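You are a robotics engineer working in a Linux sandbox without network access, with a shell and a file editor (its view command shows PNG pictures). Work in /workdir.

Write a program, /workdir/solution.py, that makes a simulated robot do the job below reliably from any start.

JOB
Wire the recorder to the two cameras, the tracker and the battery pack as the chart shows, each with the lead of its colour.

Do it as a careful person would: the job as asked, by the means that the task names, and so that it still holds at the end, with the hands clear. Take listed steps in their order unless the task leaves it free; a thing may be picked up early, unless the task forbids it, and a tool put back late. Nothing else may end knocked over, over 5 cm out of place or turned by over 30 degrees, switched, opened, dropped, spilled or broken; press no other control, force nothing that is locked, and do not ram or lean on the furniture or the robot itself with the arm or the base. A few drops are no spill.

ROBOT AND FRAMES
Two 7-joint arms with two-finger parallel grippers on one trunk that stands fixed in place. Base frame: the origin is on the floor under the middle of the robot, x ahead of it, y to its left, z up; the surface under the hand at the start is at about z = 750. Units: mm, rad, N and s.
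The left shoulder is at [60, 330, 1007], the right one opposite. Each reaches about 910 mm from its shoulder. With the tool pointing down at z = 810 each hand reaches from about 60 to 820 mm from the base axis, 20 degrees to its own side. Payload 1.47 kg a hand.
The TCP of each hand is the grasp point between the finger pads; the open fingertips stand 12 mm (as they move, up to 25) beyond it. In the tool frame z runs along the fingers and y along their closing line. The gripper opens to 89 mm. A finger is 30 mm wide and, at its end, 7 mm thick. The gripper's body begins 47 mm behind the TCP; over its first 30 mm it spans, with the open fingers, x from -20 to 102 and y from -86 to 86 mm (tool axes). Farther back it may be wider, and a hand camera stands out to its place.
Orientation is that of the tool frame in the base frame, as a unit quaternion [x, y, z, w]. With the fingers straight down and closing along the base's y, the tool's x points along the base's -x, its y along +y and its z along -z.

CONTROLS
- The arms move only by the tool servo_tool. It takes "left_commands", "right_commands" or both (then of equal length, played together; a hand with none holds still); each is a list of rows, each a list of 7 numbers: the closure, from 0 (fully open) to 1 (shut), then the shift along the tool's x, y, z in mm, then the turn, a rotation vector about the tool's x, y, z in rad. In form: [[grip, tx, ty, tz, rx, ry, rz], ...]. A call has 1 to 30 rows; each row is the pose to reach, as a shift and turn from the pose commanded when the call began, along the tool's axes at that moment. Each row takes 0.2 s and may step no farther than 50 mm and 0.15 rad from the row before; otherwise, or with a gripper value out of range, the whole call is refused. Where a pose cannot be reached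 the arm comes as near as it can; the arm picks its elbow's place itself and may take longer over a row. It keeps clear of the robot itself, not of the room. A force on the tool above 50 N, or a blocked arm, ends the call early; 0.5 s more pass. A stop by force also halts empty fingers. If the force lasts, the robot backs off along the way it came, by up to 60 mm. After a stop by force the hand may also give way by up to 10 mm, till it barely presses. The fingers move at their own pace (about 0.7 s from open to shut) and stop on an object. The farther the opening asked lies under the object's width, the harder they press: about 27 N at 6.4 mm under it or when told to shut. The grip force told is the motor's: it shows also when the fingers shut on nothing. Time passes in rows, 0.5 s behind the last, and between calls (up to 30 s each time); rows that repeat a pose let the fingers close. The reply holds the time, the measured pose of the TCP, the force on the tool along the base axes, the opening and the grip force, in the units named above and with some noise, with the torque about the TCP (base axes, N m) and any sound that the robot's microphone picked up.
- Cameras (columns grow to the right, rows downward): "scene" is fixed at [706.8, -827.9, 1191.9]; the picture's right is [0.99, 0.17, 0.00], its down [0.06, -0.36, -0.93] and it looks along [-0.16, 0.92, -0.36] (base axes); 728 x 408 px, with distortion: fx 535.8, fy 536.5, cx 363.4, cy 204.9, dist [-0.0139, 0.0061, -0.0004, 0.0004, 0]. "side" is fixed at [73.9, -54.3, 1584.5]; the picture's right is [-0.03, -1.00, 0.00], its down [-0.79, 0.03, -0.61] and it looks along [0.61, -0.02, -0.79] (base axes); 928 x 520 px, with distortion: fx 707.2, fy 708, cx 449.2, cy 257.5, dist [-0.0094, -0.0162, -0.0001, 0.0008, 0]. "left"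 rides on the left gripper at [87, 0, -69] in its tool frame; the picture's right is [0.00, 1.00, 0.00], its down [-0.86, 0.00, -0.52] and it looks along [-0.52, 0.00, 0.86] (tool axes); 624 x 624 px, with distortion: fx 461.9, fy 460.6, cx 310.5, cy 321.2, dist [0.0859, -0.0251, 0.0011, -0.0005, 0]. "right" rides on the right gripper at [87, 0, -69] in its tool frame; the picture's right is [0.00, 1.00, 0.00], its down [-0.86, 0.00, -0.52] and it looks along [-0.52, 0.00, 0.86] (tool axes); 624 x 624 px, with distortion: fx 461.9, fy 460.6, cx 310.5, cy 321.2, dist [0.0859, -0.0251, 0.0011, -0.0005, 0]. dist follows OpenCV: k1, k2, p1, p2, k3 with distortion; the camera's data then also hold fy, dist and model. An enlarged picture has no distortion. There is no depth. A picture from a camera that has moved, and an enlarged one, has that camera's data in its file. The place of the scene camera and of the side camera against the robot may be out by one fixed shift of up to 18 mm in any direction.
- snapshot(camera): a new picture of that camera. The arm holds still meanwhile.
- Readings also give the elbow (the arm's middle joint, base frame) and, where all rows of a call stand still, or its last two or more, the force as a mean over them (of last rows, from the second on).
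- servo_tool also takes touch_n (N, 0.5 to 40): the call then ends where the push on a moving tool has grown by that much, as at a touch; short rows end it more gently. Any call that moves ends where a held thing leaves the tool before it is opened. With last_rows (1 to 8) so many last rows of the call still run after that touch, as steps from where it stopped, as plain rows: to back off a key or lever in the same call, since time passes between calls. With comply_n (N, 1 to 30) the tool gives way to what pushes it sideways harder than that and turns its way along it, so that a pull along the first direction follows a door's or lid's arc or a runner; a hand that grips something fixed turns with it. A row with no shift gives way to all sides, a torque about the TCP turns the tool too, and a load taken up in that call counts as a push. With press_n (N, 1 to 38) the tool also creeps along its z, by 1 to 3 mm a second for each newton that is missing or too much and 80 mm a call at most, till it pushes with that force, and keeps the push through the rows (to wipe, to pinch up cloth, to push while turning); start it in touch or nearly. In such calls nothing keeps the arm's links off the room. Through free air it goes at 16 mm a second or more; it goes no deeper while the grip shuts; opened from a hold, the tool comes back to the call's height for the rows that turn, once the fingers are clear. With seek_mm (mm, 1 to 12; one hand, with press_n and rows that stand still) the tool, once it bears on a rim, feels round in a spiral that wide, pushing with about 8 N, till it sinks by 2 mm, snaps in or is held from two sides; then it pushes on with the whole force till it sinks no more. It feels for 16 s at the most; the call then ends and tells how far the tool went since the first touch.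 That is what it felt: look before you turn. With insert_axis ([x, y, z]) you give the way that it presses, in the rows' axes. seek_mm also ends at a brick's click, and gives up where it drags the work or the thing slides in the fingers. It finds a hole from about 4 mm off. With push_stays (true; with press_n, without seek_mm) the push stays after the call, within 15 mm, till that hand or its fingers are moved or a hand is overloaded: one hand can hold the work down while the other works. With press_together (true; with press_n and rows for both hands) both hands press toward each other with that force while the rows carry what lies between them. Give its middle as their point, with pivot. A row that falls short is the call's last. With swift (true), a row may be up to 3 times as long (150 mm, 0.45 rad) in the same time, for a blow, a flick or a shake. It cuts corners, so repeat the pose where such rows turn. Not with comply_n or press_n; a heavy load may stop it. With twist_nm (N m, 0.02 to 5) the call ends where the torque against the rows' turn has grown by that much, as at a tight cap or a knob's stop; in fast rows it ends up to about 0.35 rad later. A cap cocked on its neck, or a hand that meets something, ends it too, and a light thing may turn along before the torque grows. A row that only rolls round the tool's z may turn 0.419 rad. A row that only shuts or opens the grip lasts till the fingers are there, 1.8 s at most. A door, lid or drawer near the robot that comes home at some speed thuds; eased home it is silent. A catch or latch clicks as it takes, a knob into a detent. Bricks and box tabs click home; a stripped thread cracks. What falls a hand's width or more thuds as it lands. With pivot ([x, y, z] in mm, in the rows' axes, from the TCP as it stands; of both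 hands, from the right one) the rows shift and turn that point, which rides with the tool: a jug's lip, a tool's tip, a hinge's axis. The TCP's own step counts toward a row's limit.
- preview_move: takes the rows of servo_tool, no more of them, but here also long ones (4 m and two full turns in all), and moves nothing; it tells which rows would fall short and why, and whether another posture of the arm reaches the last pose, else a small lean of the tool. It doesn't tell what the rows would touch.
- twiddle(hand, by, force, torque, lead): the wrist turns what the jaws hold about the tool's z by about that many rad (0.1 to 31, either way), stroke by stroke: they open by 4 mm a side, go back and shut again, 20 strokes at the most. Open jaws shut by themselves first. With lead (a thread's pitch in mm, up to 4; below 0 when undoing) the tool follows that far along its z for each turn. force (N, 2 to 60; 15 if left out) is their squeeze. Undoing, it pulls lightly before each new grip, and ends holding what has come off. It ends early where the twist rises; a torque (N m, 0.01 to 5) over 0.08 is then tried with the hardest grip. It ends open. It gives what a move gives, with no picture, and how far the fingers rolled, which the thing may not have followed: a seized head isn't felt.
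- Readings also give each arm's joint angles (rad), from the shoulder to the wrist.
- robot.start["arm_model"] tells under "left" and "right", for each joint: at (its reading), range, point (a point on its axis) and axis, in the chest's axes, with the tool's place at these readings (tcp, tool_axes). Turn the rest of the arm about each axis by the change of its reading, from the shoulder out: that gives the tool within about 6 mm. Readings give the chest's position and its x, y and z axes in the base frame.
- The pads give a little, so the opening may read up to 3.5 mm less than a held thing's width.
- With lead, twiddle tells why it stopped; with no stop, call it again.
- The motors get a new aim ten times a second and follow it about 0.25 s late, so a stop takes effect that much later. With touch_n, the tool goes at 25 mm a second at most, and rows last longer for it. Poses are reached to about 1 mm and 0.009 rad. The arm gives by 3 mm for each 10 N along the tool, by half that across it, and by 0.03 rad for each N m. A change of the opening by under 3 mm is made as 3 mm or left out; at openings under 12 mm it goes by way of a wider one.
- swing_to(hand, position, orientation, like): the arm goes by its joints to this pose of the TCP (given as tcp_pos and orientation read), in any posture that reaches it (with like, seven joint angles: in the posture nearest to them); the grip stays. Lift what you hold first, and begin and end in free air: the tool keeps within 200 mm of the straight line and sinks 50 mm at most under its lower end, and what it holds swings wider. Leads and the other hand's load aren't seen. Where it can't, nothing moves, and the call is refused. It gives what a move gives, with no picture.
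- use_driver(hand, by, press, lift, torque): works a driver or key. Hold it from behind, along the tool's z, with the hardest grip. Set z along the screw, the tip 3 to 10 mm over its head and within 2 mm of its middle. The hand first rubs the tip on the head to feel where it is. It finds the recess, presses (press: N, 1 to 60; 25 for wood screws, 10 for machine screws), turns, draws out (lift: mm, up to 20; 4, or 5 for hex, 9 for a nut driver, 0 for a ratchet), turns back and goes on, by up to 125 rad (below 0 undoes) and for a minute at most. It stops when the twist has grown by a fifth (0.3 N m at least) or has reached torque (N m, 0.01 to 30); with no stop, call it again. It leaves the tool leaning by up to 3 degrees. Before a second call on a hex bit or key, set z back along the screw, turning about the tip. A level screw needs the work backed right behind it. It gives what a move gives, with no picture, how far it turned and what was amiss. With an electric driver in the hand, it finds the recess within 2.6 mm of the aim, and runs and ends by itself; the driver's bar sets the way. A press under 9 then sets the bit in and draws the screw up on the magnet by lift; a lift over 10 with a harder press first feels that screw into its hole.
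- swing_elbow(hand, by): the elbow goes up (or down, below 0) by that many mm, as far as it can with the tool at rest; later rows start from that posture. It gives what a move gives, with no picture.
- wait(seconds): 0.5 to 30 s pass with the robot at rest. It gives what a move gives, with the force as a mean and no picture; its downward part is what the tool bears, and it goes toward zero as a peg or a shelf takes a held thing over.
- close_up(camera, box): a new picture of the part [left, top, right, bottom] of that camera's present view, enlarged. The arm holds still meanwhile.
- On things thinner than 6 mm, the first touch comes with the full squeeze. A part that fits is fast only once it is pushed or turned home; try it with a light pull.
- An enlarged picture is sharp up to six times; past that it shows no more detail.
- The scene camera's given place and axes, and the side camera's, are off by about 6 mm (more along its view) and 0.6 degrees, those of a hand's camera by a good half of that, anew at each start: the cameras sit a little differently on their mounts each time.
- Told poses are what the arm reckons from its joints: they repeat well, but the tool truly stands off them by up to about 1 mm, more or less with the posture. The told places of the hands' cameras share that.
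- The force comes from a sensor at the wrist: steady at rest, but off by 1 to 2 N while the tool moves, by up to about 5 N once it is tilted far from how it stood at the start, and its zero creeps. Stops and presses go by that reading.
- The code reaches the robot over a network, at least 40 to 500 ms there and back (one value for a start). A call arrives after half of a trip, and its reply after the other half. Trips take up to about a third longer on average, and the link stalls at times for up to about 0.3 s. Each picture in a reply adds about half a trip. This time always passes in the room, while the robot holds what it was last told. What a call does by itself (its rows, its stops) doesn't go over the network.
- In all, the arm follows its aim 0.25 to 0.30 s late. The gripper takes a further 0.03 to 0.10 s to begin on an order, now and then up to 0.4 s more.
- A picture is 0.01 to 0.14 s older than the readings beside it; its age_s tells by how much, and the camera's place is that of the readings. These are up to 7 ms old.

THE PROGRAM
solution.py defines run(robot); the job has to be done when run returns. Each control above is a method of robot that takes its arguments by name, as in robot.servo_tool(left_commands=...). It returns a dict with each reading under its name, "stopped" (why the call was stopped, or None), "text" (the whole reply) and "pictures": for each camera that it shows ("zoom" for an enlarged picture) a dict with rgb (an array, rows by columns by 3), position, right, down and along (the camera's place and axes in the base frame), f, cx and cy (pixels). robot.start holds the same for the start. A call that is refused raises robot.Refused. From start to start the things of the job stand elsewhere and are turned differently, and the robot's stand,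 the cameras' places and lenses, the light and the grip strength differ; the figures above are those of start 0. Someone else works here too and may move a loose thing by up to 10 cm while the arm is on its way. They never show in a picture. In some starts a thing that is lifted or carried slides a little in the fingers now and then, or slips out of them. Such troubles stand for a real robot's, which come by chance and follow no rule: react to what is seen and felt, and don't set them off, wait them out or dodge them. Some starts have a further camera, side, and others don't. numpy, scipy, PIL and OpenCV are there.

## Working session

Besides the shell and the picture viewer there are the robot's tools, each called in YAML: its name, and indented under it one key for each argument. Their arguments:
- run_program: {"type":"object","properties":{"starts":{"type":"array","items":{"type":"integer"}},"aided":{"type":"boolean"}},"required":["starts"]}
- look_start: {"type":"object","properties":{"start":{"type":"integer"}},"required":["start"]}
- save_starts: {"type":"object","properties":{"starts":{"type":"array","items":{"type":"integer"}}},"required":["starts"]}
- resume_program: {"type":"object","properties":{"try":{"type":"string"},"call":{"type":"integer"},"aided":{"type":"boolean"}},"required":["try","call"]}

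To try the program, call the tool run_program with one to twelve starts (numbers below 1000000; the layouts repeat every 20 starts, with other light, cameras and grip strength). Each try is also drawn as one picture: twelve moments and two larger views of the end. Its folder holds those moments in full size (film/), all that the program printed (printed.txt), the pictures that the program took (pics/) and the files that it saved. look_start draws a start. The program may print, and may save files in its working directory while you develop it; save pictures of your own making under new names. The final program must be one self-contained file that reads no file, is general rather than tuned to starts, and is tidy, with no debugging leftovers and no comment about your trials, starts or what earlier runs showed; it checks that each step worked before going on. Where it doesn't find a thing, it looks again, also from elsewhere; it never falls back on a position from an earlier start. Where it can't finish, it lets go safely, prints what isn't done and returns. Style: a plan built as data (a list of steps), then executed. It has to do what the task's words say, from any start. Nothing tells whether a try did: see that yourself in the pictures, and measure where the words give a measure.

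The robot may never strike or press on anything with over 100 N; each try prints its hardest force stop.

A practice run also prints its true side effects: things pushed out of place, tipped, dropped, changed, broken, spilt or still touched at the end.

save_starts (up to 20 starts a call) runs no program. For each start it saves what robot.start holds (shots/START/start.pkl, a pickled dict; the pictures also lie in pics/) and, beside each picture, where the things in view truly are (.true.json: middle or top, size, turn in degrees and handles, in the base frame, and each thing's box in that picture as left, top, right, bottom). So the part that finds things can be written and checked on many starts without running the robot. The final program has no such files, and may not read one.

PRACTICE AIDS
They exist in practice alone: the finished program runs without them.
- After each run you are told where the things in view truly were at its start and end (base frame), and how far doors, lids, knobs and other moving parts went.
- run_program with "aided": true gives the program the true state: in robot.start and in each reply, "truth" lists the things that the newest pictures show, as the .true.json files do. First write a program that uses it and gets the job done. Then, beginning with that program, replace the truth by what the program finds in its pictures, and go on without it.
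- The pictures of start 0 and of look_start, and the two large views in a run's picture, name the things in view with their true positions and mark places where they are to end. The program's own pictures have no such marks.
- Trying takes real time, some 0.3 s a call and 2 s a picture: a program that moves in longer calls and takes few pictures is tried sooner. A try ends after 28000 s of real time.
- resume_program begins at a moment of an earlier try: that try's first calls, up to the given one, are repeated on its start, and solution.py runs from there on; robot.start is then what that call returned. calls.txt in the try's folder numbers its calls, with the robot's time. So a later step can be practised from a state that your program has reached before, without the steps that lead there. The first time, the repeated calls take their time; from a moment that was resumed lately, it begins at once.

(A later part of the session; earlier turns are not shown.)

```bash
cd /workdir; cat src/80_job.py src/60_bench.py
```

```text
# ---------------------------------------------------------------- whole leads, and the plan

Step = namedtuple("Step", "text action args", defaults=[()])
Way = namedtuple("Way", "on_side awkward cost hand plug")
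TOW_HEIGHT, TOW_SPAN = 210, 310
HANGING_HEIGHT, OVERHANG = 440, 70
DRAG_LIFT = 15
MOST_PLANS = 25
MOST_PLANS = 8  #dev


class Job:
    def __init__(self, robot):
        self.arms = Arms(robot)
        self.bench = Bench(self.arms)
        self.fingers = Fingers(self.arms, self.bench)
        self.setbacks = dict.fromkeys(COLOURS, 0)
        self.colour, self.far_plug, self.pinched = None, None, []

    # ---- making a lead ready

    def lies_well(self, colour):
        """Whether a lead lies stretched out behind the rail, each plug at the end that its socket is at."""
        plugs = self.bench.leads[colour].plugs
        return [plug.kind for plug in plugs] == self.bench.kinds(colour) \
            and plugs[1].middle[0] - plugs[0].middle[0] > 200 and plugs[0].middle[0] < 200 \
            and all(plug.middle[1] > DEVICE_DEPTH and turn_between(plug.heading, heading) < 75 and not plug.on_side
                    for plug, heading in zip(plugs, (180, 0)))

    def ways_to_take(self, colour):
        """The ways to take one of a lead's loose plugs; best is the left plug of a lead that lies well."""
        bench, chooser = self.bench, self.bench.chooser()
        empty, plugs, ways = bench.empty_sockets(colour), bench.leads[colour].plugs, []
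        for plug, socket, hand in itertools.product(plugs, empty, HANDS):
            own_end = socket is bench.wiring[colour][HANDS.index(hand)]
            if plug.kind is socket.kind and (own_end or hand == "right" and len(empty) == 1):
                grasp = chooser.for_plug(hand, plug, hand == "right")
                awkward = not (hand == "left" and plug is plugs[0] and self.lies_well(colour))
                ways += [Way(plug.on_side, awkward, grasp.cost, hand, plug)] if grasp else []
        return sorted(ways, key=lambda way: way[:3])

    def clutter(self, colour):
        return cv2.GaussianBlur(self.bench.table.besides(colour), (0, 0), 14)

    def drag_way(self, colour, end, hand, grasp):
        """The shift that a pinch has room for and that takes a lead's end to the best place."""
        bench, clutter = self.bench, self.clutter(colour)
        low, high = ((20, 125), (330, 170)) if end[1] > 0 else ((40, -100), (400, -75))

        def cost(way):
            places = [pose(part * way + DRAG_LIFT * UP) * grasp.place for part in (0.1, 0.25, 0.5, 1)]
            room = min(bench.room_for(place, grasp.opening) for place in places)
            goal = (end + way)[:2]
            return 600 * clutter[bench.table.cell(goal)] + np.linalg.norm(np.clip(goal, low, high) - goal) \
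                + 0.05 * np.linalg.norm(way) + 1000 * (room < 1 or self.arms.spare_reach(hand, places[-1]) < 0) \
                + 1000 * (bench.room_for(pose(way) * grasp.place, grasp.opening) < 1)

        return min((length * toward(heading) for heading in range(0, 360, 30) for length in (40, 55, 70, 90)), key=cost)

    def drag_clear(self, colour):
        """Pinch a lead near a plug that can't be gripped, or near an end that can't be seen, and draw it clear."""
        arms, bench = self.arms, self.bench
        lead, plugs = bench.table.lead(colour), bench.leads[colour].plugs
        if not len(lead):
            return False
        home = [(s.u, 0, 0) for s in bench.wiring[colour] if s in bench.seated] + [(225, 0, 0)]
        end = plugs[0].middle if plugs else lead[np.linalg.norm(lead - home[0], axis=1).argmax()]
        grasps = {hand: bench.chooser().for_dragging(hand, colour, plugs, end, self.pinched) for hand in HANDS}
        hand = min(HANDS, key=lambda hand: grasps[hand].cost + 5 * (hand == "right") if grasps[hand] else np.inf)
        if grasps[hand] is None:
            return False
        place, way = grasps[hand].place, self.drag_way(colour, end, hand, grasps[hand])
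        LOG('DRAG', hand, end, way)  #dev
        self.pinched.append(place.origin)
        arms.move({hand: arms.drawn_in(hand, place * pose(110 * UP))})
        if self.fingers.close_on(hand, grasps[hand]) and arms.width(hand) > 0.3:
            for by in (DRAG_LIFT * UP, way + DRAG_LIFT * UP, way + 2 * UP):
                arms.try_move({hand: pose(by) * place}, step=10, touch_n=8)
        self.fingers.let_go(hand, 10)
        arms.park(hand)
        return True

    def make_ready(self, colour):
        """See to it that there is room to take a loose plug of a lead, if possible in the best way."""
        self.colour = colour
        for attempt in range(5):
            ways = self.ways_to_take(colour)
            if ways and (attempt > 2 or ways[0].cost < CROWDED and not (ways[0].awkward and self.lies_well(colour))):
                return
            if not self.drag_clear(colour):
                break
            self.bench.survey()
        if not self.ways_to_take(colour):
            raise Trouble(f"the {colour} lead could not be laid clear")

    # ---- taking a lead to its sockets

    def take_first(self, colour):
        """Take a lead's first plug. Only a lead that lies well, with nothing on it, can be towed from where it is."""
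        way, lead = self.ways_to_take(colour)[0], self.bench.leads[colour]
        self.fingers.take(way.hand, way.plug, way.hand == "right")
        self.far_plug = None if way.awkward or lead.covers else lead.plugs[1]

    def clear_lane(self, colour):
        """How far behind the rail's front the other leads are least in the way."""
        clutter = self.clutter(colour)
        return min(range(115, 175, 5), key=lambda v: 0.0003 * v + sum(
            clutter[self.bench.table.cell(np.array([u, v]))] for u in (-10, 20, 50, 270, 300, 330)))

    def hanging_place(self, hand, spot):
        """The hand's place that has a lead hang over a spot, with the lower plug's broad side square to the rail."""
        arms, plug = self.arms, self.arms.held[hand]
        options = []
        for turn in range(-100, 110, 10):
            position = spot + OVERHANG * toward(180 + turn + plug.heading)
            place = arms.leaning(hand, position) * pose((0, 0, 0), turn)
            ahead, left, up = (place * plug.frame).axes.T
            broad = up if plug.on_side else left
            skew = abs(broad - (ahead + UP) * broad[2] / (1 + ahead[2]))[0]
            if turn_between(180 + turn, arms.easy_heading(hand, position)) < 125:
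                options.append((skew + 0.002 * abs(turn), turn, place))
        LOG('HANG', hand, min(options)[:2], min(options)[2].origin, angles_of(min(options)[2].axes))  #dev
        return min(options)[2]

    def let_hang(self, hand, colour):
        """Lift a lead till it hangs free, and bring its other plug down flat behind the rail; gives that plug."""
        arms, lane = self.arms, self.clear_lane(colour)
        u, outward, kind = (320, 0, 1) if hand == "left" else (20, 180, 0)
        arms.rise(hand, 130)
        over_table = np.clip(arms.place(hand).origin[:2], (90, -70), (400, 200))
        arms.move({hand: arms.leaning(hand, (*over_table, HANGING_HEIGHT))}, step=20)
        hanging = self.hanging_place(hand, np.array([u, lane, HANGING_HEIGHT]))
        for place in (hanging, pose(-60 * toward(outward) - 90 * UP) * hanging):
            arms.move({hand: place}, step=15, turn=5)
        return Plug(colour, self.bench.kinds(colour)[kind], pose((u, lane, 0), outward) * pose((-15, 0, 0)))

    def tow_goal(self, colour, far, holder, taker):
        """A clear spot in the free hand's reach that the far plug can be drawn to, and the way there."""
        arms, clutter = self.arms, self.clutter(colour)
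        options = []
        for veer, length in itertools.product(range(-20, 35, 5), range(20, 320, 10)):
            heading = 180 + veer if holder == "left" else -veer
            spot = far * [1, 1, 0] + length * toward(heading)
            hand = spot + TOW_SPAN * toward(heading) + TOW_HEIGHT * UP
            short = max(0, 10 - arms.spare_reach(taker, pose(spot + 30 * UP))) \
                + max(0, -arms.spare_reach(holder, pose(hand)))
            options.append((600 * clutter[self.bench.table.cell(spot)] + short + 2 * max(0, 120 - spot[1])
                            + 0.5 * max(0, -50 - hand[0]) + 0.3 * max(0, 40 - hand[1]) + 0.02 * length
                            + 0.1 * abs(veer), heading, length))
        _, heading, length = min(options)
        return far + length * toward(heading), heading

    def take_second(self, colour):
        """With the hand that holds the lead, draw its far plug to a clear spot; there the other hand takes it."""
        arms, self.colour = self.arms, colour
        holder, taker = HANDS if "left" in arms.held else HANDS[::-1]
        plug = self.far_plug
        for attempt in range(5):
            if plug is None or attempt == 3:
                plug = self.let_hang(holder, colour)
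            spot, heading = self.tow_goal(colour, plug.middle, holder, taker)
            LOG('TOW', plug.middle, spot, heading)  #dev
            for point in (plug.middle, spot):
                position = (point + TOW_SPAN * toward(heading)) * [1, 1, 0] + TOW_HEIGHT * UP
                place = pose(position, heading + 180 * (holder == "right"))
                arms.move({holder: arms.drawn_in(holder, place)}, step=20)
            drawn = plug.at(pose(spot, heading + 180) * pose((BODY / 2, 0, 0)))
            plug, grasp = self.bench.look_at_plug(taker, drawn, taker == "right")
            if grasp and grasp.cost < CROWDED:
                break
            arms.park(taker)
        self.fingers.take(taker, plug, taker == "right")

    def carry(self, colour):
        """Lift the lead over the rail and bend it so that both noses point at the sockets."""
        arms, socket = self.arms, self.bench.wiring[colour][0]
        left, right = (arms.place(hand).origin for hand in HANDS)
        heading = heading_of(left - right)
        high = (right + 30 * toward(arms.inward("right", right))) * [1, 1, 0] + 220 * UP
        u = min(socket.u, 100)
        for goals in [(pose(high + 310 * toward(heading), heading), pose(high, heading)),
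                      (pose((u - 35, -70, 220), 180), pose((u + 275, -70, 220), 180)),
                      (pose((u, -70, 160), 90), pose((u + 240, -70, 160), 270)),
                      (pose((0, 0, 55)) * self.fingers.place_at("left", socket, 28),
                       pose((socket.u + 240, -60, 120), 270))]:
            arms.move(dict(zip(HANDS, goals)), step=25, turn=6)

    def plug_in_last(self, colour):
        """Plug in the held end of a lead whose other end is home."""
        arms = self.arms
        (hand,), (socket,) = arms.held, self.bench.empty_sockets(colour)
        arms.rise(hand, 130)
        arms.move({hand: pose((0, 0, 75)) * self.fingers.place_at(hand, socket, 28)}, step=25)
        self.fingers.plug_in(hand, socket)

    # ---- after trouble

    def lay_down(self, colour):
        """Lay what the hands hold where it can be taken again: before its socket, or stretched behind the rail."""
        arms, empty = self.arms, self.bench.empty_sockets(colour)
        hands = list(arms.held)
        for hand in hands:
            arms.rise(hand, 110 if len(empty) == 1 else 200)
        if len(empty) == 1:
            self.fingers.put_before(hands[0], empty[0])
        else:
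            if len(hands) == 1:
                self.let_hang(hands[0], colour)
            lane = self.clear_lane(colour)
            ends = {"left": (np.array([-10, lane, 0]), 180), "right": (np.array([320, lane, 0]), 0)}
            for z in (200, 110):
                arms.move({hand: arms.leaning(hand, ends[hand][0] + z * UP) for hand in hands}, step=25)
            for hand in hands:
                self.fingers.put_down(hand, *ends[hand])
        for hand in hands:
            arms.park(hand)

    def clear_hands(self, going_on):
        """Park the empty hands. One end of a loose lead may stay in hand to go on from; the rest is laid down."""
        arms, colour = self.arms, self.colour
        arms.rest()
        for hand in HANDS:
            if not arms.holds(hand):
                if arms.closure[hand] == 1:
                    self.fingers.let_go(hand)
                arms.park(hand)
        if arms.held:
            other_end_loose = len(arms.held) < len(self.bench.empty_sockets(colour))
            flat = not any(plug.on_side for plug in arms.held.values())
            if not (going_on and other_end_loose and flat and self.setbacks[colour] % 3):
                self.lay_down(colour)

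    def let_go_gently(self):
        """As a last resort: lower what is held until something is touched, open the hands and lift them."""
        arms = self.arms
        for hand in list(arms.held):
            with contextlib.suppress(Trouble, arms.robot.Refused):
                place = arms.place(hand)
                arms.try_move({hand: pose((FINGER_END + 3 - place.origin[2]) * UP) * place}, step=10, touch_n=4)
        for hand in HANDS:
            with contextlib.suppress(Trouble, arms.robot.Refused):
                self.fingers.let_go(hand, 10)
                arms.park(hand)

    def recover(self, going_on):
        self.far_plug = None
        if self.colour:
            self.setbacks[self.colour] += 1
        if self.bench.rail_found:
            try:
                self.clear_hands(going_on)
            except (Trouble, self.arms.robot.Refused):
                LOG('RECOVERY FAILED', _sys.exc_info()[1])  #dev
                self.let_go_gently()

    # ---- the plans

    def hindrance(self, colour, other):
        """What it costs to take a lead from under another; little if it lies on that one further to the left."""
        leads = self.bench.leads
        if other not in leads[colour].covers:
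            return 0
        return 40 if leads[other].covers.get(colour, np.inf) < leads[colour].covers[other] else 140

    def order(self):
        """The unfinished leads: first those that lie on top, have room around their plug and are near the rail."""
        bench, efforts, order = self.bench, {}, []
        for colour, lead in bench.leads.items():
            easy = [way for way in self.ways_to_take(colour) if not way.awkward]
            efforts[colour] = 25 * self.setbacks[colour] - 30 * (len(bench.empty_sockets(colour)) == 1) \
                + (easy[0].cost + 0.15 * lead.plugs[1].middle[1] if easy else 55)
        LOG('EFFORT', efforts)  #dev
        while efforts:
            order.append(min(efforts, key=lambda c: efforts[c] + sum(self.hindrance(c, other) for other in efforts)))
            del efforts[order[-1]]
        return order

    def looking_plan(self):
        bench = self.bench
        return [Step("find the rail", bench.find_rail)] * (not bench.rail_found) \
            + [Step("read the chart", bench.read_chart)] * (not bench.wiring) \
            + [Step("look over the table", bench.survey)] * (not self.arms.held)

    def lead_plan(self, colour, in_hand):
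        steps = [] if in_hand else [Step(f"lay the {colour} lead ready", self.make_ready, [colour]),
                                    Step("take one of its plugs", self.take_first, [colour])]
        if len(self.bench.empty_sockets(colour)) == 1:
            steps.append(Step("plug it into its socket", self.plug_in_last, [colour]))
        else:
            steps += [Step("take its other plug", self.take_second, [colour]),
                      Step("carry it over the rail", self.carry, [colour])]
            steps += [Step(f"plug it into the {socket.name} socket", self.fingers.plug_in, [hand, socket])
                      for hand, socket in zip(HANDS, self.bench.wiring[colour])]
        return steps + [Step("check the sockets and look over the table", self.bench.survey)]

    def wiring_plan(self):
        in_hand = [plug.colour for plug in self.arms.held.values()]
        colours = in_hand + [colour for colour in self.order() if colour not in in_hand]
        return [step for colour in colours for step in self.lead_plan(colour, colour in in_hand)]


def execute(plan):
    for step in plan:
        print(step.text)
        LOG('STEP', step.text)  #dev
        step.action(*step.args)


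def run(robot):
    job = Job(robot)
    for plans_left in reversed(range(MOST_PLANS)):
        try:
            execute(job.looking_plan())
            execute(job.wiring_plan())
            print("All four leads are plugged in.")
            return
        except (Trouble, robot.Refused) as trouble:
            print(f"Planning anew: {trouble}.")
            LOG('TROUBLE', trouble)  #dev
            job.recover(going_on=plans_left > 0)
    with contextlib.suppress(Trouble, robot.Refused):
        execute(job.looking_plan())
    print("Not done. Still empty:", ", ".join(socket.name for socket in SOCKETS if socket not in job.bench.seated))
# ---------------------------------------------------------------- what is known of the bench

Lead = namedtuple("Lead", "plugs covers")
LOOKOUTS = [(500, 200, 480), (620, 220, 440), (420, 280, 500)]
SOCKET_VIEWS = {
    "right": [(370, 25, 45, 260), (420, 140, 42, 220), (380, 100, 58, 210), (300, 115, 38, 200)],
    "left": [(100, 90, 45, 240), (60, 55, 40, 200), (120, 90, 62, 210), (60, 135, 45, 200)],
}
CHART_VIEWS = [((220, 370, 150), 75, 65, 480), ((200, 370, 150), 90, 55, 430), ((220, 350, 130), 60, 60, 520)]

SURVEY_VIEWS = {"left": [(90, -25, 90), (90, 130, 270)], "right": [(350, -50, 180), (390, 130, 270)]}


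class Bench:
    def __init__(self, arms):
        self.arms = arms
        self.overviews, self.lookouts, self.rail_found = [], itertools.cycle(LOOKOUTS), False
        self.chart, self.wiring = None, {}
        self.table, self.leads, self.seated = None, {}, set()

    def kinds(self, colour):
        return [socket.kind for socket in self.wiring[colour]]

    def empty_sockets(self, colour):
        return [socket for socket in self.wiring[colour] if socket not in self.seated]

    def chooser(self, table=None):
        return GraspChooser(self.arms, table or self.table, self.chart, self.seated)

    def room_for(self, place, opening):
        return room_at(place.out(hand_shape(opening)), self.chart, self.seated)

    def look_over(self, x, y, height):
        """Pictures that look down on the table from both sides."""
        arms = self.arms
        arms.base, arms.mounts = pose((0, 0, 0)), {hand: np.zeros(6) for hand in HANDS}
        for hand in HANDS:
            arms.rise(hand, TABLE_Z + 280)
        return [arms.look_from(hand, aimed((x, side * y, TABLE_Z), 180, 0, height))
                for hand, side in zip(HANDS, (1, -1))]

    def find_rail(self):
        """Find the rail roughly, then fix it and both hand cameras by looking into its sockets."""
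        arms, views = self.arms, []
        if self.overviews:
            self.overviews += self.look_over(*next(self.lookouts))
        else:
            self.overviews = [View(arms.robot.start["pictures"][hand], hand) for hand in HANDS]
        arms.base = guess_rail(self.overviews)
        for hand in SOCKET_VIEWS:
            arms.settle(hand)
        for hand, aims in SOCKET_VIEWS.items():
            views += [arms.look_from(hand, aimed((u, 0, SOCKET_Z), *aim)) for u, *aim in aims]
            arms.base, arms.mounts = calibrate(arms.base, views)
            if hand == "right":
                arms.park(hand)
        self.rail_found = True
        _pk.dump(dict(base=(arms.base.origin, arms.base.axes), mounts=arms.mounts), open('cal.pkl', 'wb'))  #dev

    def read_chart(self):
        for aim in CHART_VIEWS:
            view = self.arms.look_from("left", aimed(*aim))
            self.chart = find_chart(view)
            colours = self.chart and read_chart(view, self.chart)
            LOG('CHART', self.chart and self.chart.origin, self.chart and angles_of(self.chart.axes), colours)  #dev
            if colours:
                self.wiring = {colour: [s for s, c in zip(SOCKETS, colours) if c == colour] for colour in COLOURS}
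                return
        raise Trouble("the chart could not be read")

    def survey(self):
        """Look down in front of the rail and behind it; note the loose leads and any socket that has emptied."""
        arms = self.arms
        views = []
        arms.park("right")
        for hand, aims in SURVEY_VIEWS.items():
            arms.jaws(hand, FULL_OPENING)
            arms.rise(hand, 130)
            views += [arms.look_from(hand, aimed((u, v, 0), heading, 0, 340)) for u, v, heading in aims]
            arms.park(hand)
        self.table = TableMap(views, self.chart)
        emptied = {socket for colour, sockets in self.wiring.items() for socket in sockets if socket in self.seated
                   and not seen_in_socket(self.table.view_of((socket.u, -BODY)), socket, colour)}
        self.seated -= emptied
        self.leads = {colour: self.find_lead(colour) for colour in COLOURS if self.empty_sockets(colour)}
        if emptied:
            raise Trouble("a plug is no longer in its socket")

    def find_lead(self, colour):
        """A lead's loose plugs from left to right, one of each kind that it needs, and what lies on it."""
        kinds = [socket.kind for socket in self.empty_sockets(colour)]
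        found = self.table.plugs(colour, kinds, self.seated)
        count = min(len(found), len(kinds))
        choices = [[fits[kind] for fits, kind in zip(some, order)]
                   for some in itertools.combinations(found, count) for order in itertools.permutations(kinds)]
        plugs = sorted(min(choices, key=lambda plugs: sum(map(doubt, plugs))), key=lambda plug: plug.middle[0])
        covers = self.table.covers(colour, plugs[0].tail, plugs[1].tail) if len(plugs) == 2 else {}
        LOG('LEAD', colour, [(p.kind.name, p.middle.round(), round(p.heading), p.on_side, round(p.misfit, 2)) for p in plugs], {c: int(n) for c, n in covers.items()})  #dev
        return Lead(plugs, covers)

    def look_at_plug(self, hand, expected, backwards):
        """Hover over the place of a plug and find it anew; gives the plug and the best grasp on it, if any."""
        arms = self.arms
        arms.jaws(hand, 35)
        for _ in range(3):
            near = expected.middle
            heading = expected.heading + 180 * backwards
            easy = arms.easy_heading(hand, near)
            hover = pose((near[0], near[1], 135), np.clip(nearest_turn(heading, easy), easy - 120, easy + 120))
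            if near[1] < 0:
                hover.origin[1] -= max(0.0, hover.out(CAMERA_AT)[1])
            view = arms.look_from(hand, arms.drawn_in(hand, hover, lambda place: self.room_for(place, 35) > 13))
            table = TableMap([view], self.chart, [(c - 160, c + 160) for c in near[:2]])
            self.table.add(view, slack=100)
            plugs = [fits[expected.kind] for fits in table.plugs(expected.colour, [expected.kind], self.seated)]
            plug = min(plugs, key=lambda plug: np.linalg.norm(plug.middle - near), default=None)
            if plug is None:
                break
            LOG('SEEN', plug.colour, plug.kind.name, plug.on_side, plug.frame.out([(plug.kind.nose - 38) / 2, 0, 0]), plug.heading, plug.misfit)  #dev
            if np.linalg.norm((plug.middle - near)[:2]) < 35 and turn_between(plug.heading, expected.heading) < 30:
                return plug, self.chooser(table).for_plug(hand, plug, backwards)
            expected = plug
        raise Trouble(f"the {expected.colour} plug is not where it was")
```

```bash
cd /workdir; cat src/30_leads.py src/40_grasp.py
```

```text
# ---------------------------------------------------------------- the chart, the leads and their plugs

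COLOURS = ("red", "green", "blue", "yellow")
CHART_LEAN = 27


def ramp(value, middle, width):
    return np.clip((value - middle) / width + 0.5, 0, 1)


def hues(view):
    """Redness and blueness against green, as log ratios, so that shade does not matter."""
    logs = np.log(cv2.GaussianBlur(view.rgb.astype(np.float32), (0, 0), 0.7) + 0.26 * view.darkest)
    return logs[..., 0] - logs[..., 1], logs[..., 2] - logs[..., 1]


def colour_maps(view):
    """For each pixel, how far (0 to 1) it has each lead's colour. Wood, grey and glare share one tint."""
    if view.colours is None:
        red, blue = hues(view)
        tint = -blue - 2 * red
        tint -= np.clip(np.median(tint), -0.15, 0.15)
        lit = ramp(cv2.GaussianBlur(view.rgb, (0, 0), 1.0).max(-1), view.darkest, 0.42 * view.darkest)
        view.colours = np.stack([
            ramp(-tint, 0.45, 0.4),
            ramp(tint, 0.48, 0.4) * ramp(-red, 0.14, 0.1) * ramp(-blue, -0.05, 0.1),
            ramp(blue - red, 0.42, 0.3) * ramp(blue, 0.12, 0.1),
            ramp(tint, 0.28, 0.25) * ramp(red, -0.08, 0.08) * ramp(-blue, 0.3, 0.2)], -1) * lit[..., None]
    return view.colours


def behind_devices(view, points):
    """Which points the devices hide from the camera."""
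    camera, hidden = view.frame.origin, False
    for z in np.linspace(10, DEVICE_TOP + 2, 7):
        part = (z - points[..., 2]) / (camera[2] - points[..., 2])
        u, v = (points[..., k] + part * (camera[k] - points[..., k]) for k in (0, 1))
        hidden = hidden | ((part > 0) & (v > 1) & (v < DEVICE_DEPTH - 1)
                           & np.any([(u > a) & (u < b) for a, b in DEVICE_SPANS], axis=0))
    return hidden


def find_chart(view):
    """The chart's frame: its origin on the foot line, x along that line and z out of its face."""
    paleness = np.minimum(hues(view)[1], 0)
    strip = grid((-130, 131), (-130, 130), 0, 1.0)[:, ::10]
    best = (0.1, None)
    for yaw in np.arange(-24, 24.1, 1.0):
        across = pose((190, 300, 0), yaw)
        values, inside = view.sample(across.out(strip), paleness)
        step = np.r_[np.linspace(0.2, 1, 9), 0, -np.linspace(1, 0.2, 9)]
        profile = ndimage.median_filter(values, (41, 1), mode="nearest").mean(1)
        rise = np.convolve(profile, step / step[:9].sum(), "same") \
            * ndimage.minimum_filter1d(inside.all(1), len(step), mode="constant")
        if rise.max() > best[0]:
            best = rise.max(), pose(across.out(strip[rise.argmax(), 13]), yaw, 0, 90 - CHART_LEAN)
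    return best[1]


def read_chart(view, chart):
    """The colour of each socket's plug symbol, from left to right, or None if that is not plain."""
    maps, inside = view.sample(chart.out(grid((-350, 350), (60, 290), 0, 1.0)), colour_maps(view))
    symbols = []
    for k, colour in enumerate(COLOURS):
        thick = ndimage.binary_opening((maps[..., k] > 0.5) & inside, np.ones((10, 8)))
        labels, count = ndimage.label(thick)
        if count != 2:
            return None
        symbols += [(col, colour) for _, col in ndimage.center_of_mass(thick, labels, [1, 2])]
    return [colour for _, colour in sorted(symbols)]


class TableMap:
    """The lead colours on the table top, at one pixel a millimetre, put together from some views."""

    def __init__(self, views, chart, area=((-120, 570), (-230, 340))):
        self.views, self.chart, self.points = [], chart, grid(*area, 5, 1.0)
        self.corner = self.points[0, 0, :2]
        self.maps = np.zeros(self.points.shape[:2] + (len(COLOURS),), np.float32)
        self.source = np.full(self.points.shape[:2], -1)
        self.distance = np.full(self.source.shape, np.inf)
        for view in views:
            self.add(view)

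    def add(self, view, slack=0):
        """Take from a view what it shows from nearer by, give or take the slack."""
        maps, inside = view.sample(self.points, colour_maps(view))
        distance = np.linalg.norm(self.points - view.frame.origin, axis=-1)
        better = inside & view.past_fingers(self.points) & ~behind_devices(view, self.points) \
            & (self.chart.into(self.points)[..., 2] > 0) & (distance < self.distance + slack)
        self.maps[better], self.source[better], self.distance[better] = maps[better], len(self.views), distance[better]
        self.views.append(view)

    def cell(self, points):
        cells = np.round(np.asarray(points)[..., :2] - self.corner).astype(int)
        rows, cols = self.source.shape
        return np.clip(cells[..., 1], 0, rows - 1), np.clip(cells[..., 0], 0, cols - 1)

    def view_of(self, point):
        return self.views[self.source[self.cell(point)]]

    def of(self, colour):
        return self.maps[..., COLOURS.index(colour)]

    def besides(self, colour):
        return np.delete(self.maps, COLOURS.index(colour), -1).max(-1)

    def plugs(self, colour, kinds, seated):
        """The plugs of that colour that lie on the table, each as it fits each of the kinds."""
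        own = self.of(colour)
        thick = cv2.GaussianBlur(own, (0, 0), 5)
        window = grid((-36, 37), (-36, 37), 0, 1.0)
        found = []
        for _ in range(4):
            row, col = np.unravel_index(thick.argmax(), thick.shape)
            if thick[row, col] < 0.5:
                break
            cv2.circle(thick, (int(col), int(row)), 22, 0, -1)
            patch = cv2.getRectSubPix(own, (89, 89), (float(col), float(row)))
            trials = []
            for heading in range(0, 360, 8):
                x, y, _ = np.moveaxis(pose((0, 0, 0), heading).into(window), -1, 0)
                shape = (abs(x) < 14) & (abs(y) < 7) | (x < 0) & (x > -32) & (abs(y) < 3)
                around = (abs(x) < 32) & (abs(y) < 13) & ~shape
                score = cv2.matchTemplate(patch, (shape - 0.6 * around).astype(np.float32), cv2.TM_CCORR)
                _, best, _, at = cv2.minMaxLoc(score)
                trials.append((best, heading, at))
            _, heading, at = max(trials)
            middle = self.points[row, col] + [at[0] - 8, at[1] - 8, 0]
            view = self.view_of(self.points[row, col])
            if any(np.linalg.norm(view.at_height(middle, SOCKET_Z) - [s.u, -BODY / 2, SOCKET_Z]) < 14 for s in seated):
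                continue
            guess = pose(middle + BODY / 2 * toward(heading), heading)
            fits = {kind: lying_plug(view, colour, kind, guess) for kind in set(kinds)}
            plug = min(fits.values(), key=lambda plug: plug.misfit)
            if plug.misfit < 0.3 and all(np.linalg.norm(plug.middle - other[plug.kind].middle) > 10 for other in found):
                found.append(fits)
        return found

    def lead(self, colour):
        """The points that show a lead, without stray specks of its colour."""
        labels, _ = ndimage.label(self.of(colour) > 0.5, np.ones((3, 3)))
        return self.points[(labels > 0) & (np.bincount(labels.ravel())[labels] > 40)]

    def covers(self, colour, first, second):
        """The other leads that lie on a cable between two points, each with the least u at which it does."""
        own, others = cv2.GaussianBlur(self.of(colour), (0, 0), 1.2), self.besides(colour)
        gap = np.where(cv2.dilate(others, np.ones((3, 3))) > 0.4, 0.25, np.where(self.source < 0, 0.12, 0.02))
        cost = (1 / np.maximum(own ** 2, gap)).ravel()
        index = np.arange(cost.size).reshape(own.shape)
        pairs = [(index[:, :-1], index[:, 1:], 1), (index[:-1], index[1:], 1),
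                 (index[:-1, :-1], index[1:, 1:], 1.414), (index[:-1, 1:], index[1:, :-1], 1.414)]
        a, b = (np.concatenate([pair[k].ravel() for pair in pairs]) for k in (0, 1))
        lengths = np.concatenate([np.full(pair[0].size, pair[2]) for pair in pairs])
        graph = sparse.csr_matrix((lengths * (cost[a] + cost[b]), (a, b)), shape=(cost.size,) * 2)
        before = dijkstra(graph, False, index[self.cell(second)], return_predecessors=True)[1]
        chain = [index[self.cell(first)]]
        while before[chain[-1]] >= 0:
            chain.append(before[chain[-1]])
        shown, u = self.maps.reshape(-1, len(COLOURS))[chain], self.points[..., 0].ravel()[chain]
        covered = (shown.T > 0.4) & (shown[:, COLOURS.index(colour)] < 0.3)
        return {other: u[where].min() for other, where in zip(COLOURS, covered) if where.sum() > 1}


class Plug:
    """A plug; its frame sits in the middle of the body's front face, with x along the nose."""

    def __init__(self, colour, kind, frame, on_side=False, misfit=0.0):
        self.colour, self.kind, self.frame, self.on_side, self.misfit = colour, kind, frame, on_side, misfit
        self.tip, self.middle, self.tail = frame.out([[x, 0, 0] for x in (kind.nose, -BODY / 2, -BODY - BOOT)])
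        self.heading = heading_of(frame.axes[:, 0])
        self.across, self.tall = (kind.height, kind.width) if on_side else (kind.width, kind.height)

    def at(self, frame, misfit=0.0):
        return Plug(self.colour, self.kind, frame, self.on_side, misfit)


def box_corners(*spans):
    return np.array(list(itertools.product(*spans)), float)


def plug_parts(plug, rounding=2.0):
    """Point clouds whose hulls are the body, the boot and the first bit of cable."""
    ball = np.array([unit(p) for p in box_corners(*[(-1, 0, 1)] * 3) if p.any()])
    corners = box_corners(*[(-1, 1)] * 3) * (np.array([BODY, plug.across, plug.tall]) / 2 - rounding)
    body = (corners[:, None] + rounding * ball).reshape(-1, 3) - [BODY / 2, 0, 0]
    turn = np.linspace(0, 2 * np.pi, 12, endpoint=False)

    def ring(x, radius):
        return np.stack([np.full(12, x), radius * np.cos(turn), radius * np.sin(turn)], -1)

    return [body, np.r_[ring(-BODY, 3.6), ring(-BODY - BOOT, 2.6)],
            np.r_[ring(-BODY - BOOT, CABLE_RADIUS), ring(-BODY - BOOT - 8, CABLE_RADIUS)]]


def outside(view, cloud, pixels):
    """How far, in pixels, each pixel lies outside the outline of a convex part."""
    projected = view.project(cloud)
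    corners = projected[cv2.convexHull(projected.astype(np.float32), returnPoints=False).ravel()]
    edges = np.roll(corners, -1, 0) - corners
    normals = np.stack([edges[:, 1], -edges[:, 0]], -1) / (np.linalg.norm(edges, axis=1)[:, None] + 1e-9)
    return (pixels @ normals.T - (corners * normals).sum(1)).max(1)


def fit_outline(view, plug, spreads, held=False):
    """The plug, nudged along the axes that have a spread until its outline fits the patch of its colour.

    The pads mirror a held plug, so only the strip between them counts then."""
    maps, parts, index = colour_maps(view), plug_parts(plug), COLOURS.index(plug.colour)
    own, others = maps[..., index], np.delete(maps, index, -1).max(-1)
    section = np.array([1, plug.across / 2, plug.tall / 2])
    nose = box_corners((0, plug.kind.nose), (-0.84, 0.84), (-0.66, 0.66)) * section
    strip = box_corners((-BODY - BOOT - 4, 8), (-0.8, 0.8), (-1, 1)) * section
    scale, free = view.scale_at(plug.middle), np.flatnonzero(spreads)

    def placed(values):
        change = np.zeros(6)
        change[free] = values[:-1]
        return plug.frame.nudged(change)

    def outline(frame, pixels):
        return np.min([outside(view, frame.out(part), pixels) for part in parts], axis=0)

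    values, misfit = np.zeros(len(free) + 1), 1.0
    for blur in np.maximum(0.8, scale * np.array([2.5, 0.8, 0.2] if held else [1.5, 0.2])):
        frame = placed(values)
        shown = view.project(frame.out(np.r_[parts[0], parts[1]]))
        low = np.maximum(shown.min(0) - 4 * blur - scale, 0)
        high = np.minimum(shown.max(0) + 4 * blur + scale, np.array(own.shape[::-1]) - 1)
        if (high - low).min() < 4:
            return plug.at(frame, 1.0)
        stride = max(1, int(blur * 0.8))
        pixels = grid((int(low[0]), high[0]), (int(low[1]), high[1]), 0, stride)[..., :2].reshape(-1, 2)
        pixels = pixels[abs(outline(frame, pixels)) < 3 * blur + scale]
        cells = tuple(pixels.astype(int).T[::-1])
        weight = 1 - cv2.GaussianBlur(others, (0, 0), blur)[cells]
        if frame.into(view.frame.origin)[0] > 0:
            weight = weight * ramp(outside(view, frame.out(nose), pixels), blur, 2 * blur)
        if held:
            weight = weight * (outside(view, frame.out(strip), pixels) < 0)
        seen = cv2.GaussianBlur(own, (0, 0), blur * 0.7)[cells]
        if weight.sum() < 20:
            return plug.at(frame, 1.0)
        weight *= 40 / np.sqrt(len(pixels))

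        def errors(values):
            inside = 0.5 - 0.5 * np.tanh((outline(placed(values), pixels) - values[-1]) / blur)
            return np.r_[weight * (inside - seen), values / np.r_[np.array(spreads)[free], 0.3]]

        fit = least_squares(lambda shifted: errors(shifted - 10), values + 10, diff_step=1e-3, xtol=1e-3, max_nfev=20)
        values = fit.x - 10
        misfit = np.sqrt((fit.fun[:-len(values)] ** 2).sum() / (weight ** 2).sum())
    return plug.at(placed(values), misfit)


def doubt(plug):
    return plug.misfit * (1.5 if plug.on_side else 1)


def lying_plug(view, colour, kind, guess):
    """The plug, flat or on its side, that best fits the picture near the guess."""
    plugs = [Plug(colour, kind, guess, on_side) for on_side in {False, kind is not BARREL}]
    plugs = [plug.at(Frame(view.at_height(guess.origin, plug.tall / 2), guess.axes)) for plug in plugs]
    return min((fit_outline(view, plug, [10, 10, 0, 0, 0, 30]) for plug in plugs), key=doubt)


def seen_in_socket(view, socket, colour):
    """Whether the picture shows a plug of that colour in the socket."""
    plug = Plug(colour, socket.kind, pose((socket.u, 0, SOCKET_Z), 90))
    fitted = fit_outline(view, plug, [5, 2, 0, 0, 0, 3])
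    LOG('SOCKET', socket.name, fitted.frame.origin, fitted.heading, fitted.misfit)  #dev
    return fitted.misfit < 0.45 and np.linalg.norm(fitted.frame.origin - plug.frame.origin) < 6

# ---------------------------------------------------------------- choosing grasps

FINGER_END = 24.7
GRASP_BEHIND = 20
HOVER, OVER_CABLES, LEAST_ROOM = 1.0, 5.0, 1.2
CROWDED = 20
WRIST_TURN = 145
Grasp = namedtuple("Grasp", "place opening cost")


def finger_ends(opening):
    """Points on the ends of both fingers, in the hand's frame."""
    return np.array([(x, side * (opening / 2 + y), -FINGER_END)
                     for x in np.linspace(-15, 15, 9) for side in (-1, 1) for y in (0, 3.5, 7)])


@functools.lru_cache(None)
def hand_shape(opening):
    """Points on the outside of the hand, in the hand's frame: finger tips, fingers, links, knuckles and body."""
    pad = opening / 2
    knuckle = 52 + 0.4 * opening
    outlines = [(height, 15.5, pad + 7) for height in (0, 3.5)]
    outlines += [(height, 16, pad + 13.5) for height in range(7, 70, 4)]
    outlines += [(height, 11, pad + height - 26) for height in range(42, 57, 2)]
    outlines += [(57, 11, y) for y in np.linspace(pad + 31, knuckle, 8)] + [(64, 11, knuckle)]
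    outlines += [(70, 20, y) for y in np.linspace(0, knuckle, 8)] + [(100, 35, 55), (160, 45, 55), (230, 65, 65)]
    points = [(x * depth, side * y, height - FINGER_END) for height, depth, y in outlines
              for x in np.linspace(-1, 1, 7) for side in (-1, 1)]
    return np.array(points + [(x, y, 72 - FINGER_END) for x in (-102, -72, -40) for y in (-17, 17)])


def box_distance(points, low, high):
    beyond = np.maximum(np.array(low) - points, points - np.array(high))
    return np.linalg.norm(np.maximum(beyond, 0), axis=-1) + np.minimum(beyond.max(-1), 0)


def room_at(points, chart, seated):
    """How far the points keep from the rail, the chart and the plugs already in their sockets."""
    boxes = [((a, 0, 0), (b, DEVICE_DEPTH, DEVICE_TOP)) for a, b in DEVICE_SPANS]
    boxes += [((u - 11, 21, 0), (u + 11, 43, 67.5)) for u in (85, 365)]
    boxes += [((-38, 4, -5), (488, 45.5, 3))]
    boxes += [((s.u - 9, -BODY - 2 * BOOT, SOCKET_Z - 8), (s.u + 9, 0, SOCKET_Z + 8)) for s in seated]
    dome = np.linalg.norm(points - [0, 32, DEVICE_TOP], axis=-1) - 14
    return min(dome.min(), chart.into(points)[:, 2].min() - 4,
               *(box_distance(points, *box).min() for box in boxes))


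def hand_over(point, angles, opening, aside, height):
    """The hand's place that has its fingers around a point, and so high above the table."""
    axes = axes_of(angles)
    z = height - (finger_ends(opening) @ axes[2]).min()
    return Frame(point + axes[:, 2] * (z - point[2]) / axes[2, 2] + aside * axes[:, 1], axes)


class GraspChooser:
    """Tries leans and openings for a grasp, against the reach, the fixed things and the other leads."""

    def __init__(self, arms, table, chart, seated):
        self.arms, self.table, self.chart, self.seated = arms, table, chart, seated
        self.clutter = {}
        for colour in COLOURS:
            self.clutter[colour, HOVER] = others = table.besides(colour)
            self.clutter[colour, OVER_CABLES] = cv2.morphologyEx(others, cv2.MORPH_OPEN, np.ones((7, 7)))

    def crowding(self, colour, place, opening, height):
        """The cost of the fingers coming down on other leads, and of closing on them."""
        cost = 0
        for widths in ((opening + 3, opening), (opening - 6, opening - 14, 4)):
            swept = place.out(np.concatenate([finger_ends(max(width, 0)) for width in widths]))
            touched = np.count_nonzero(self.clutter[colour, height][self.table.cell(swept)] > 0.5)
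            cost += (2 * CROWDED + touched) * (touched > 1)
        return cost

    def best(self, hand, colour, point, heading, leans, gaps, highest):
        """The cheapest grasp; a gap is an opening, a shift aside, the finger tips' height and a cost."""
        if turn_between(heading, self.arms.easy_heading(hand, point)) > WRIST_TURN:
            return None
        grasps = []
        for (pitch, roll), (opening, aside, height, cost) in itertools.product(leans, gaps):
            place = hand_over(point, (heading, pitch, roll), opening, aside, height)
            if self.arms.spare_reach(hand, place) < 0 or place.out(-FINGER_END * UP)[2] > max(highest, height + 0.1):
                continue
            room = room_at(place.out(hand_shape(opening)), self.chart, self.seated)
            if room >= LEAST_ROOM:
                cost += 4 * abs(roll) + 0.6 * abs(pitch) + 3 * max(0.0, 4 - room) - 0.3 * opening
                grasps.append(Grasp(place, opening, cost + self.crowding(colour, place, opening, height)))
        return min(grasps, key=lambda grasp: grasp.cost, default=None)

    def for_plug(self, hand, plug, backwards):
        """A grasp on a plug's body; backwards, the camera stands over the nose instead of the cable."""
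        leans = [(pitch, roll) for pitch in (0, -8, 8, -16, 16) for roll in (0, -4, 4, -8, 8, -12, 12)]
        gaps = [(plug.across + more, aside, HOVER, 2 * abs(aside))
                for more, aside in ((11, 0), (6, 0), (7, -2), (7, 2))]
        gaps.append((plug.across + 8, 0, OVER_CABLES, CROWDED + 10))
        return self.best(hand, plug.colour, plug.frame.out([-GRASP_BEHIND, 0, 0]),
                         plug.heading + 180 * backwards, leans, gaps, plug.tall - 5)

    def pinch_at(self, hand, colour, lead, point, heading, at_plug):
        """A pinch across whatever part of a lead lies at a point."""
        if turn_between(heading, self.arms.easy_heading(hand, point)) > 90:
            heading += 180
        frame = pose(point, heading)
        x, y, _ = frame.into(lead).T
        between = y[(abs(x) < 16) & (abs(y) < 20)]
        gaps = [(round(np.ptp(between) + more), 0, height, height)
                for more in (8, 13) for height in (HOVER, OVER_CABLES)[:1 + at_plug]]
        return self.best(hand, colour, frame.out([0, (between.min() + between.max()) / 2, 0]), heading,
                         [(0, 0), (0, -4), (0, 4)], gaps, 5 if at_plug else 2.5)

    def for_dragging(self, hand, colour, plugs, near, tried):
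        """A pinch on a lead, as close to a point as there is room for; the gaps between the devices give room."""
        lead = self.table.lead(colour)
        spots = []
        for point in lead[np.argsort(np.linalg.norm(lead - near, axis=1))][:1600:24]:
            around = lead[np.linalg.norm(lead - point, axis=1) < 22]
            if len(around) > 100:
                spots.append((point, heading_of(np.linalg.svd(around - around.mean(0), False)[2][0])))
        for (_, first), (second, _) in zip(DEVICE_SPANS, DEVICE_SPANS[1:]):
            middle = (first + second) / 2
            spots += [(np.r_[middle, point[1:]], 180) for point in lead[abs(lead[:, 0] - middle) < 11][::40]]
        grasps = []
        for point, heading in spots:
            at_plug = any(np.linalg.norm(plug.middle - point) < 26 for plug in plugs)
            grasp = self.pinch_at(hand, colour, lead, point, heading, at_plug)
            if grasp:
                repeats = sum(np.linalg.norm((point - spot)[:2]) < 15 for spot in tried)
                grasps.append(grasp._replace(cost=grasp.cost + 0.2 * np.linalg.norm(point - near) + 25 * repeats))
        return min(grasps, key=lambda grasp: grasp.cost, default=None)
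```

```bash
cd /workdir; cat dev/build.sh; cat dev/dbg*.py 2>/dev/null | head -200; ls dev; ls
```

```text
#!/bin/bash
cd /workdir
if [ "$1" = final ]; then cat src/[0-8]*.py | grep -v '#dev$' > solution.py
else cat src/[0-8]*.py $@ dev/dbg.py > solution.py; fi
python3 -m py_compile solution.py


# ======== development wrapper (not part of the final program)
import pickle as _pk, time as _time, sys as _sys
np.set_printoptions(precision=2, suppress=True, linewidth=200)
_TRUE = pose((399.3, 24.2, 750), -45)
_log = open('log.txt', 'w', buffering=1)
def LOG(*a): _b.print(*a, file=_log)
def _f(a, n=1): return '[' + ' '.join(f'{x:.{n}f}' for x in np.ravel(a)) + ']'
class Spy:
    def __init__(s, robot): s.r = robot; s.start = robot.start; s.Refused = robot.Refused; s.n = 0; s.truth = None; s.last = robot.start
    seen = set()
    def changed(s, t):
        k = (t['name'], *np.round(t['centre']), round(t['yaw']), round(t['tilt'])); new = k not in s.seen; s.seen.add(k); return new
    def __getattr__(s, name):
        def call(**kw):
            f = _sys._getframe(1); who = []
            while f and f.f_code.co_name not in ('run', '_run', '<module>'):
                if f.f_code.co_name not in ('play', '<lambda>', '<listcomp>'): who.append(f.f_code.co_name)
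                f = f.f_back
            r = getattr(s.r, name)(**kw); s.n += 1
            for fault in s.faults:
                if name == 'servo_tool' and fault[0] in who[:3] and who[0] == 'try_move':
                    fault[1] -= 1
                    if fault[1] == 0:
                        LOG('FAULT', fault)
                        for g in (0.6, 1.0): r = s.r.servo_tool(**{h + '_commands': [[g, 0, 0, 0, 0, 0, 0]] for h in HANDS if h[0] in fault[2]})
                        if 'left_commands' not in kw or 'right_commands' not in kw: pass
            opts = {k: v for k, v in kw.items() if not k.endswith('_commands')}
            hands = [h for h in HANDS if h + '_commands' in kw]
            line = f"{s.n} {'<'.join(who[:3])} {opts or ''}"
            if 'left_tcp_pos' in r:
                s.last = r
                line = f"{r['time_s']:.0f}s " + line
                for h in hands or HANDS:
                    p = _TRUE.inverse() * Frame(r[h + '_tcp_pos'], Rotation.from_quat(r[h + '_orientation']).as_matrix() @ TOOL_TO_HAND)
                    line += f" | {h[0].upper()} {_f(p.origin)} {_f(angles_of(p.axes))} F{_f(np.array(r[h + '_contact_force']) @ _TRUE.axes)} w{r[h + '_gripper_width']}/{r[h + '_finger_force']:.0f} q{_f(r[h + '_joint angles'][5:])} e{_f(_TRUE.into(r[h + '_elbow']), 0)}"
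                extra = [l for l in r['text'].split('\n') if not l.startswith(('time_s', 'left_', 'right_', 'chest', 'left joints', 'right joints', 'truth'))]
                if extra: line += ' || ' + ' / '.join(extra)
            LOG(line)
            if r.get('truth') and r.get('pictures'):
                s.truth = r['truth']['things'] if isinstance(r['truth'], dict) else r['truth']
                LOG('     T', '; '.join(f"{t['name'][0]} {_f(_TRUE.into(t['centre']))} {(t['yaw'] + 135) % 360:.0f} t{t['tilt']:.0f}" for t in s.truth if t['name'].endswith('plug') and s.changed(t)))
            return r
        return call
import builtins as _b
def print(*a):
    if a[0].startswith(('Planning', 'All', 'Not', 'real')): _b.print(*a)
_run = run
FAULTS = {
    60: [('take_second', 2, 'l'), ('carry', 10, 'l')],
    63: [('carry', 1, 'l'), ('carry', 11, 'r')],
    64: [('carry', 2, 'lr'), ('find_socket', 7, 'r')],
    65: [('find_socket', 3, 'r'), ('carry', 11, 'l')],
    66: [('find_socket', 1, 'l'), ('take_second', 9, 'l')],
    68: [('carry', 3, 'r'), ('find_socket', 15, 'r')],
    70: [('carry', 4, 'lr'), ('take_second', 7, 'l')],
    73: [('carry', 2, 'l'), ('find_socket', 11, 'r')],
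}
SABOTAGE = {80: {'yellow': 50}, 83: {'yellow': -50}, 84: {'blue': 50, 'red': -50}, 85: {'red': 50, 'blue': -50}, 86: {'yellow': 0, 'blue': 0}, 88: {'red': 0, 'yellow': -50},
            90: {'yellow': 50, 'red': 50}, 92: {'blue': 50, 'yellow': -50}}
_todo = {}
_ready = Job.make_ready
def _make_ready(self, colour):
    _ready(self, colour)
    if colour in _todo:
        tip = _todo.pop(colour); arms = self.arms
        self.take_first(colour)
        (hand, p), = arms.held.items()
        arms.held[hand] = Plug(p.colour, p.kind, p.frame, True)
        self.let_hang(hand, colour)
        lane = self.clear_lane(colour)
        end = (np.array([-10, lane, 0]), 180) if hand == 'left' else (np.array([320, lane, 0]), 0)
        for z in (200, 110): arms.move({hand: arms.leaning(hand, end[0] + z * UP)}, step=25)
        if not tip: arms.held[hand] = p
        self.fingers.put_down(hand, *end, tip)
        arms.park(hand); self.bench.survey(); LOG('FAULT sabotaged', colour, tip)
        _ready(self, colour)
Job.make_ready = _make_ready
def run(robot):
    import os; _todo.update(SABOTAGE.get(int(os.getcwd().split('start')[-1]), {}))
    t0 = _time.time(); spy = Spy(robot)
    import os; spy.faults = [list(f) for f in FAULTS.get(int(os.getcwd().split('start')[-1]), [])]
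    _run(spy)
    print('real', round(_time.time() - t0), 'calls', spy.n)
build.sh
ctx.sh
dbg.py
final_027.py
geo.py
kin.py
lg.sh
lib0.py
lint.py
m1.py
m2.py
m3.py
m4.py
m5.py
mont.py
off.py
pic.py
pr.sh
src_027
sub.py
t1.py
t10.py
t11.py
t12.py
t13.py
t14.py
t15.py
t16.py
t17.py
t18.py
t19.py
t2.py
t20.py
t21.py
t3.py
t4.py
t5.py
t6.py
t7.py
t8.py
t9.py
x_probe.py
x_survey.py
__pycache__
dev
pics
runs
shots
solution.py
src
start0
v
```

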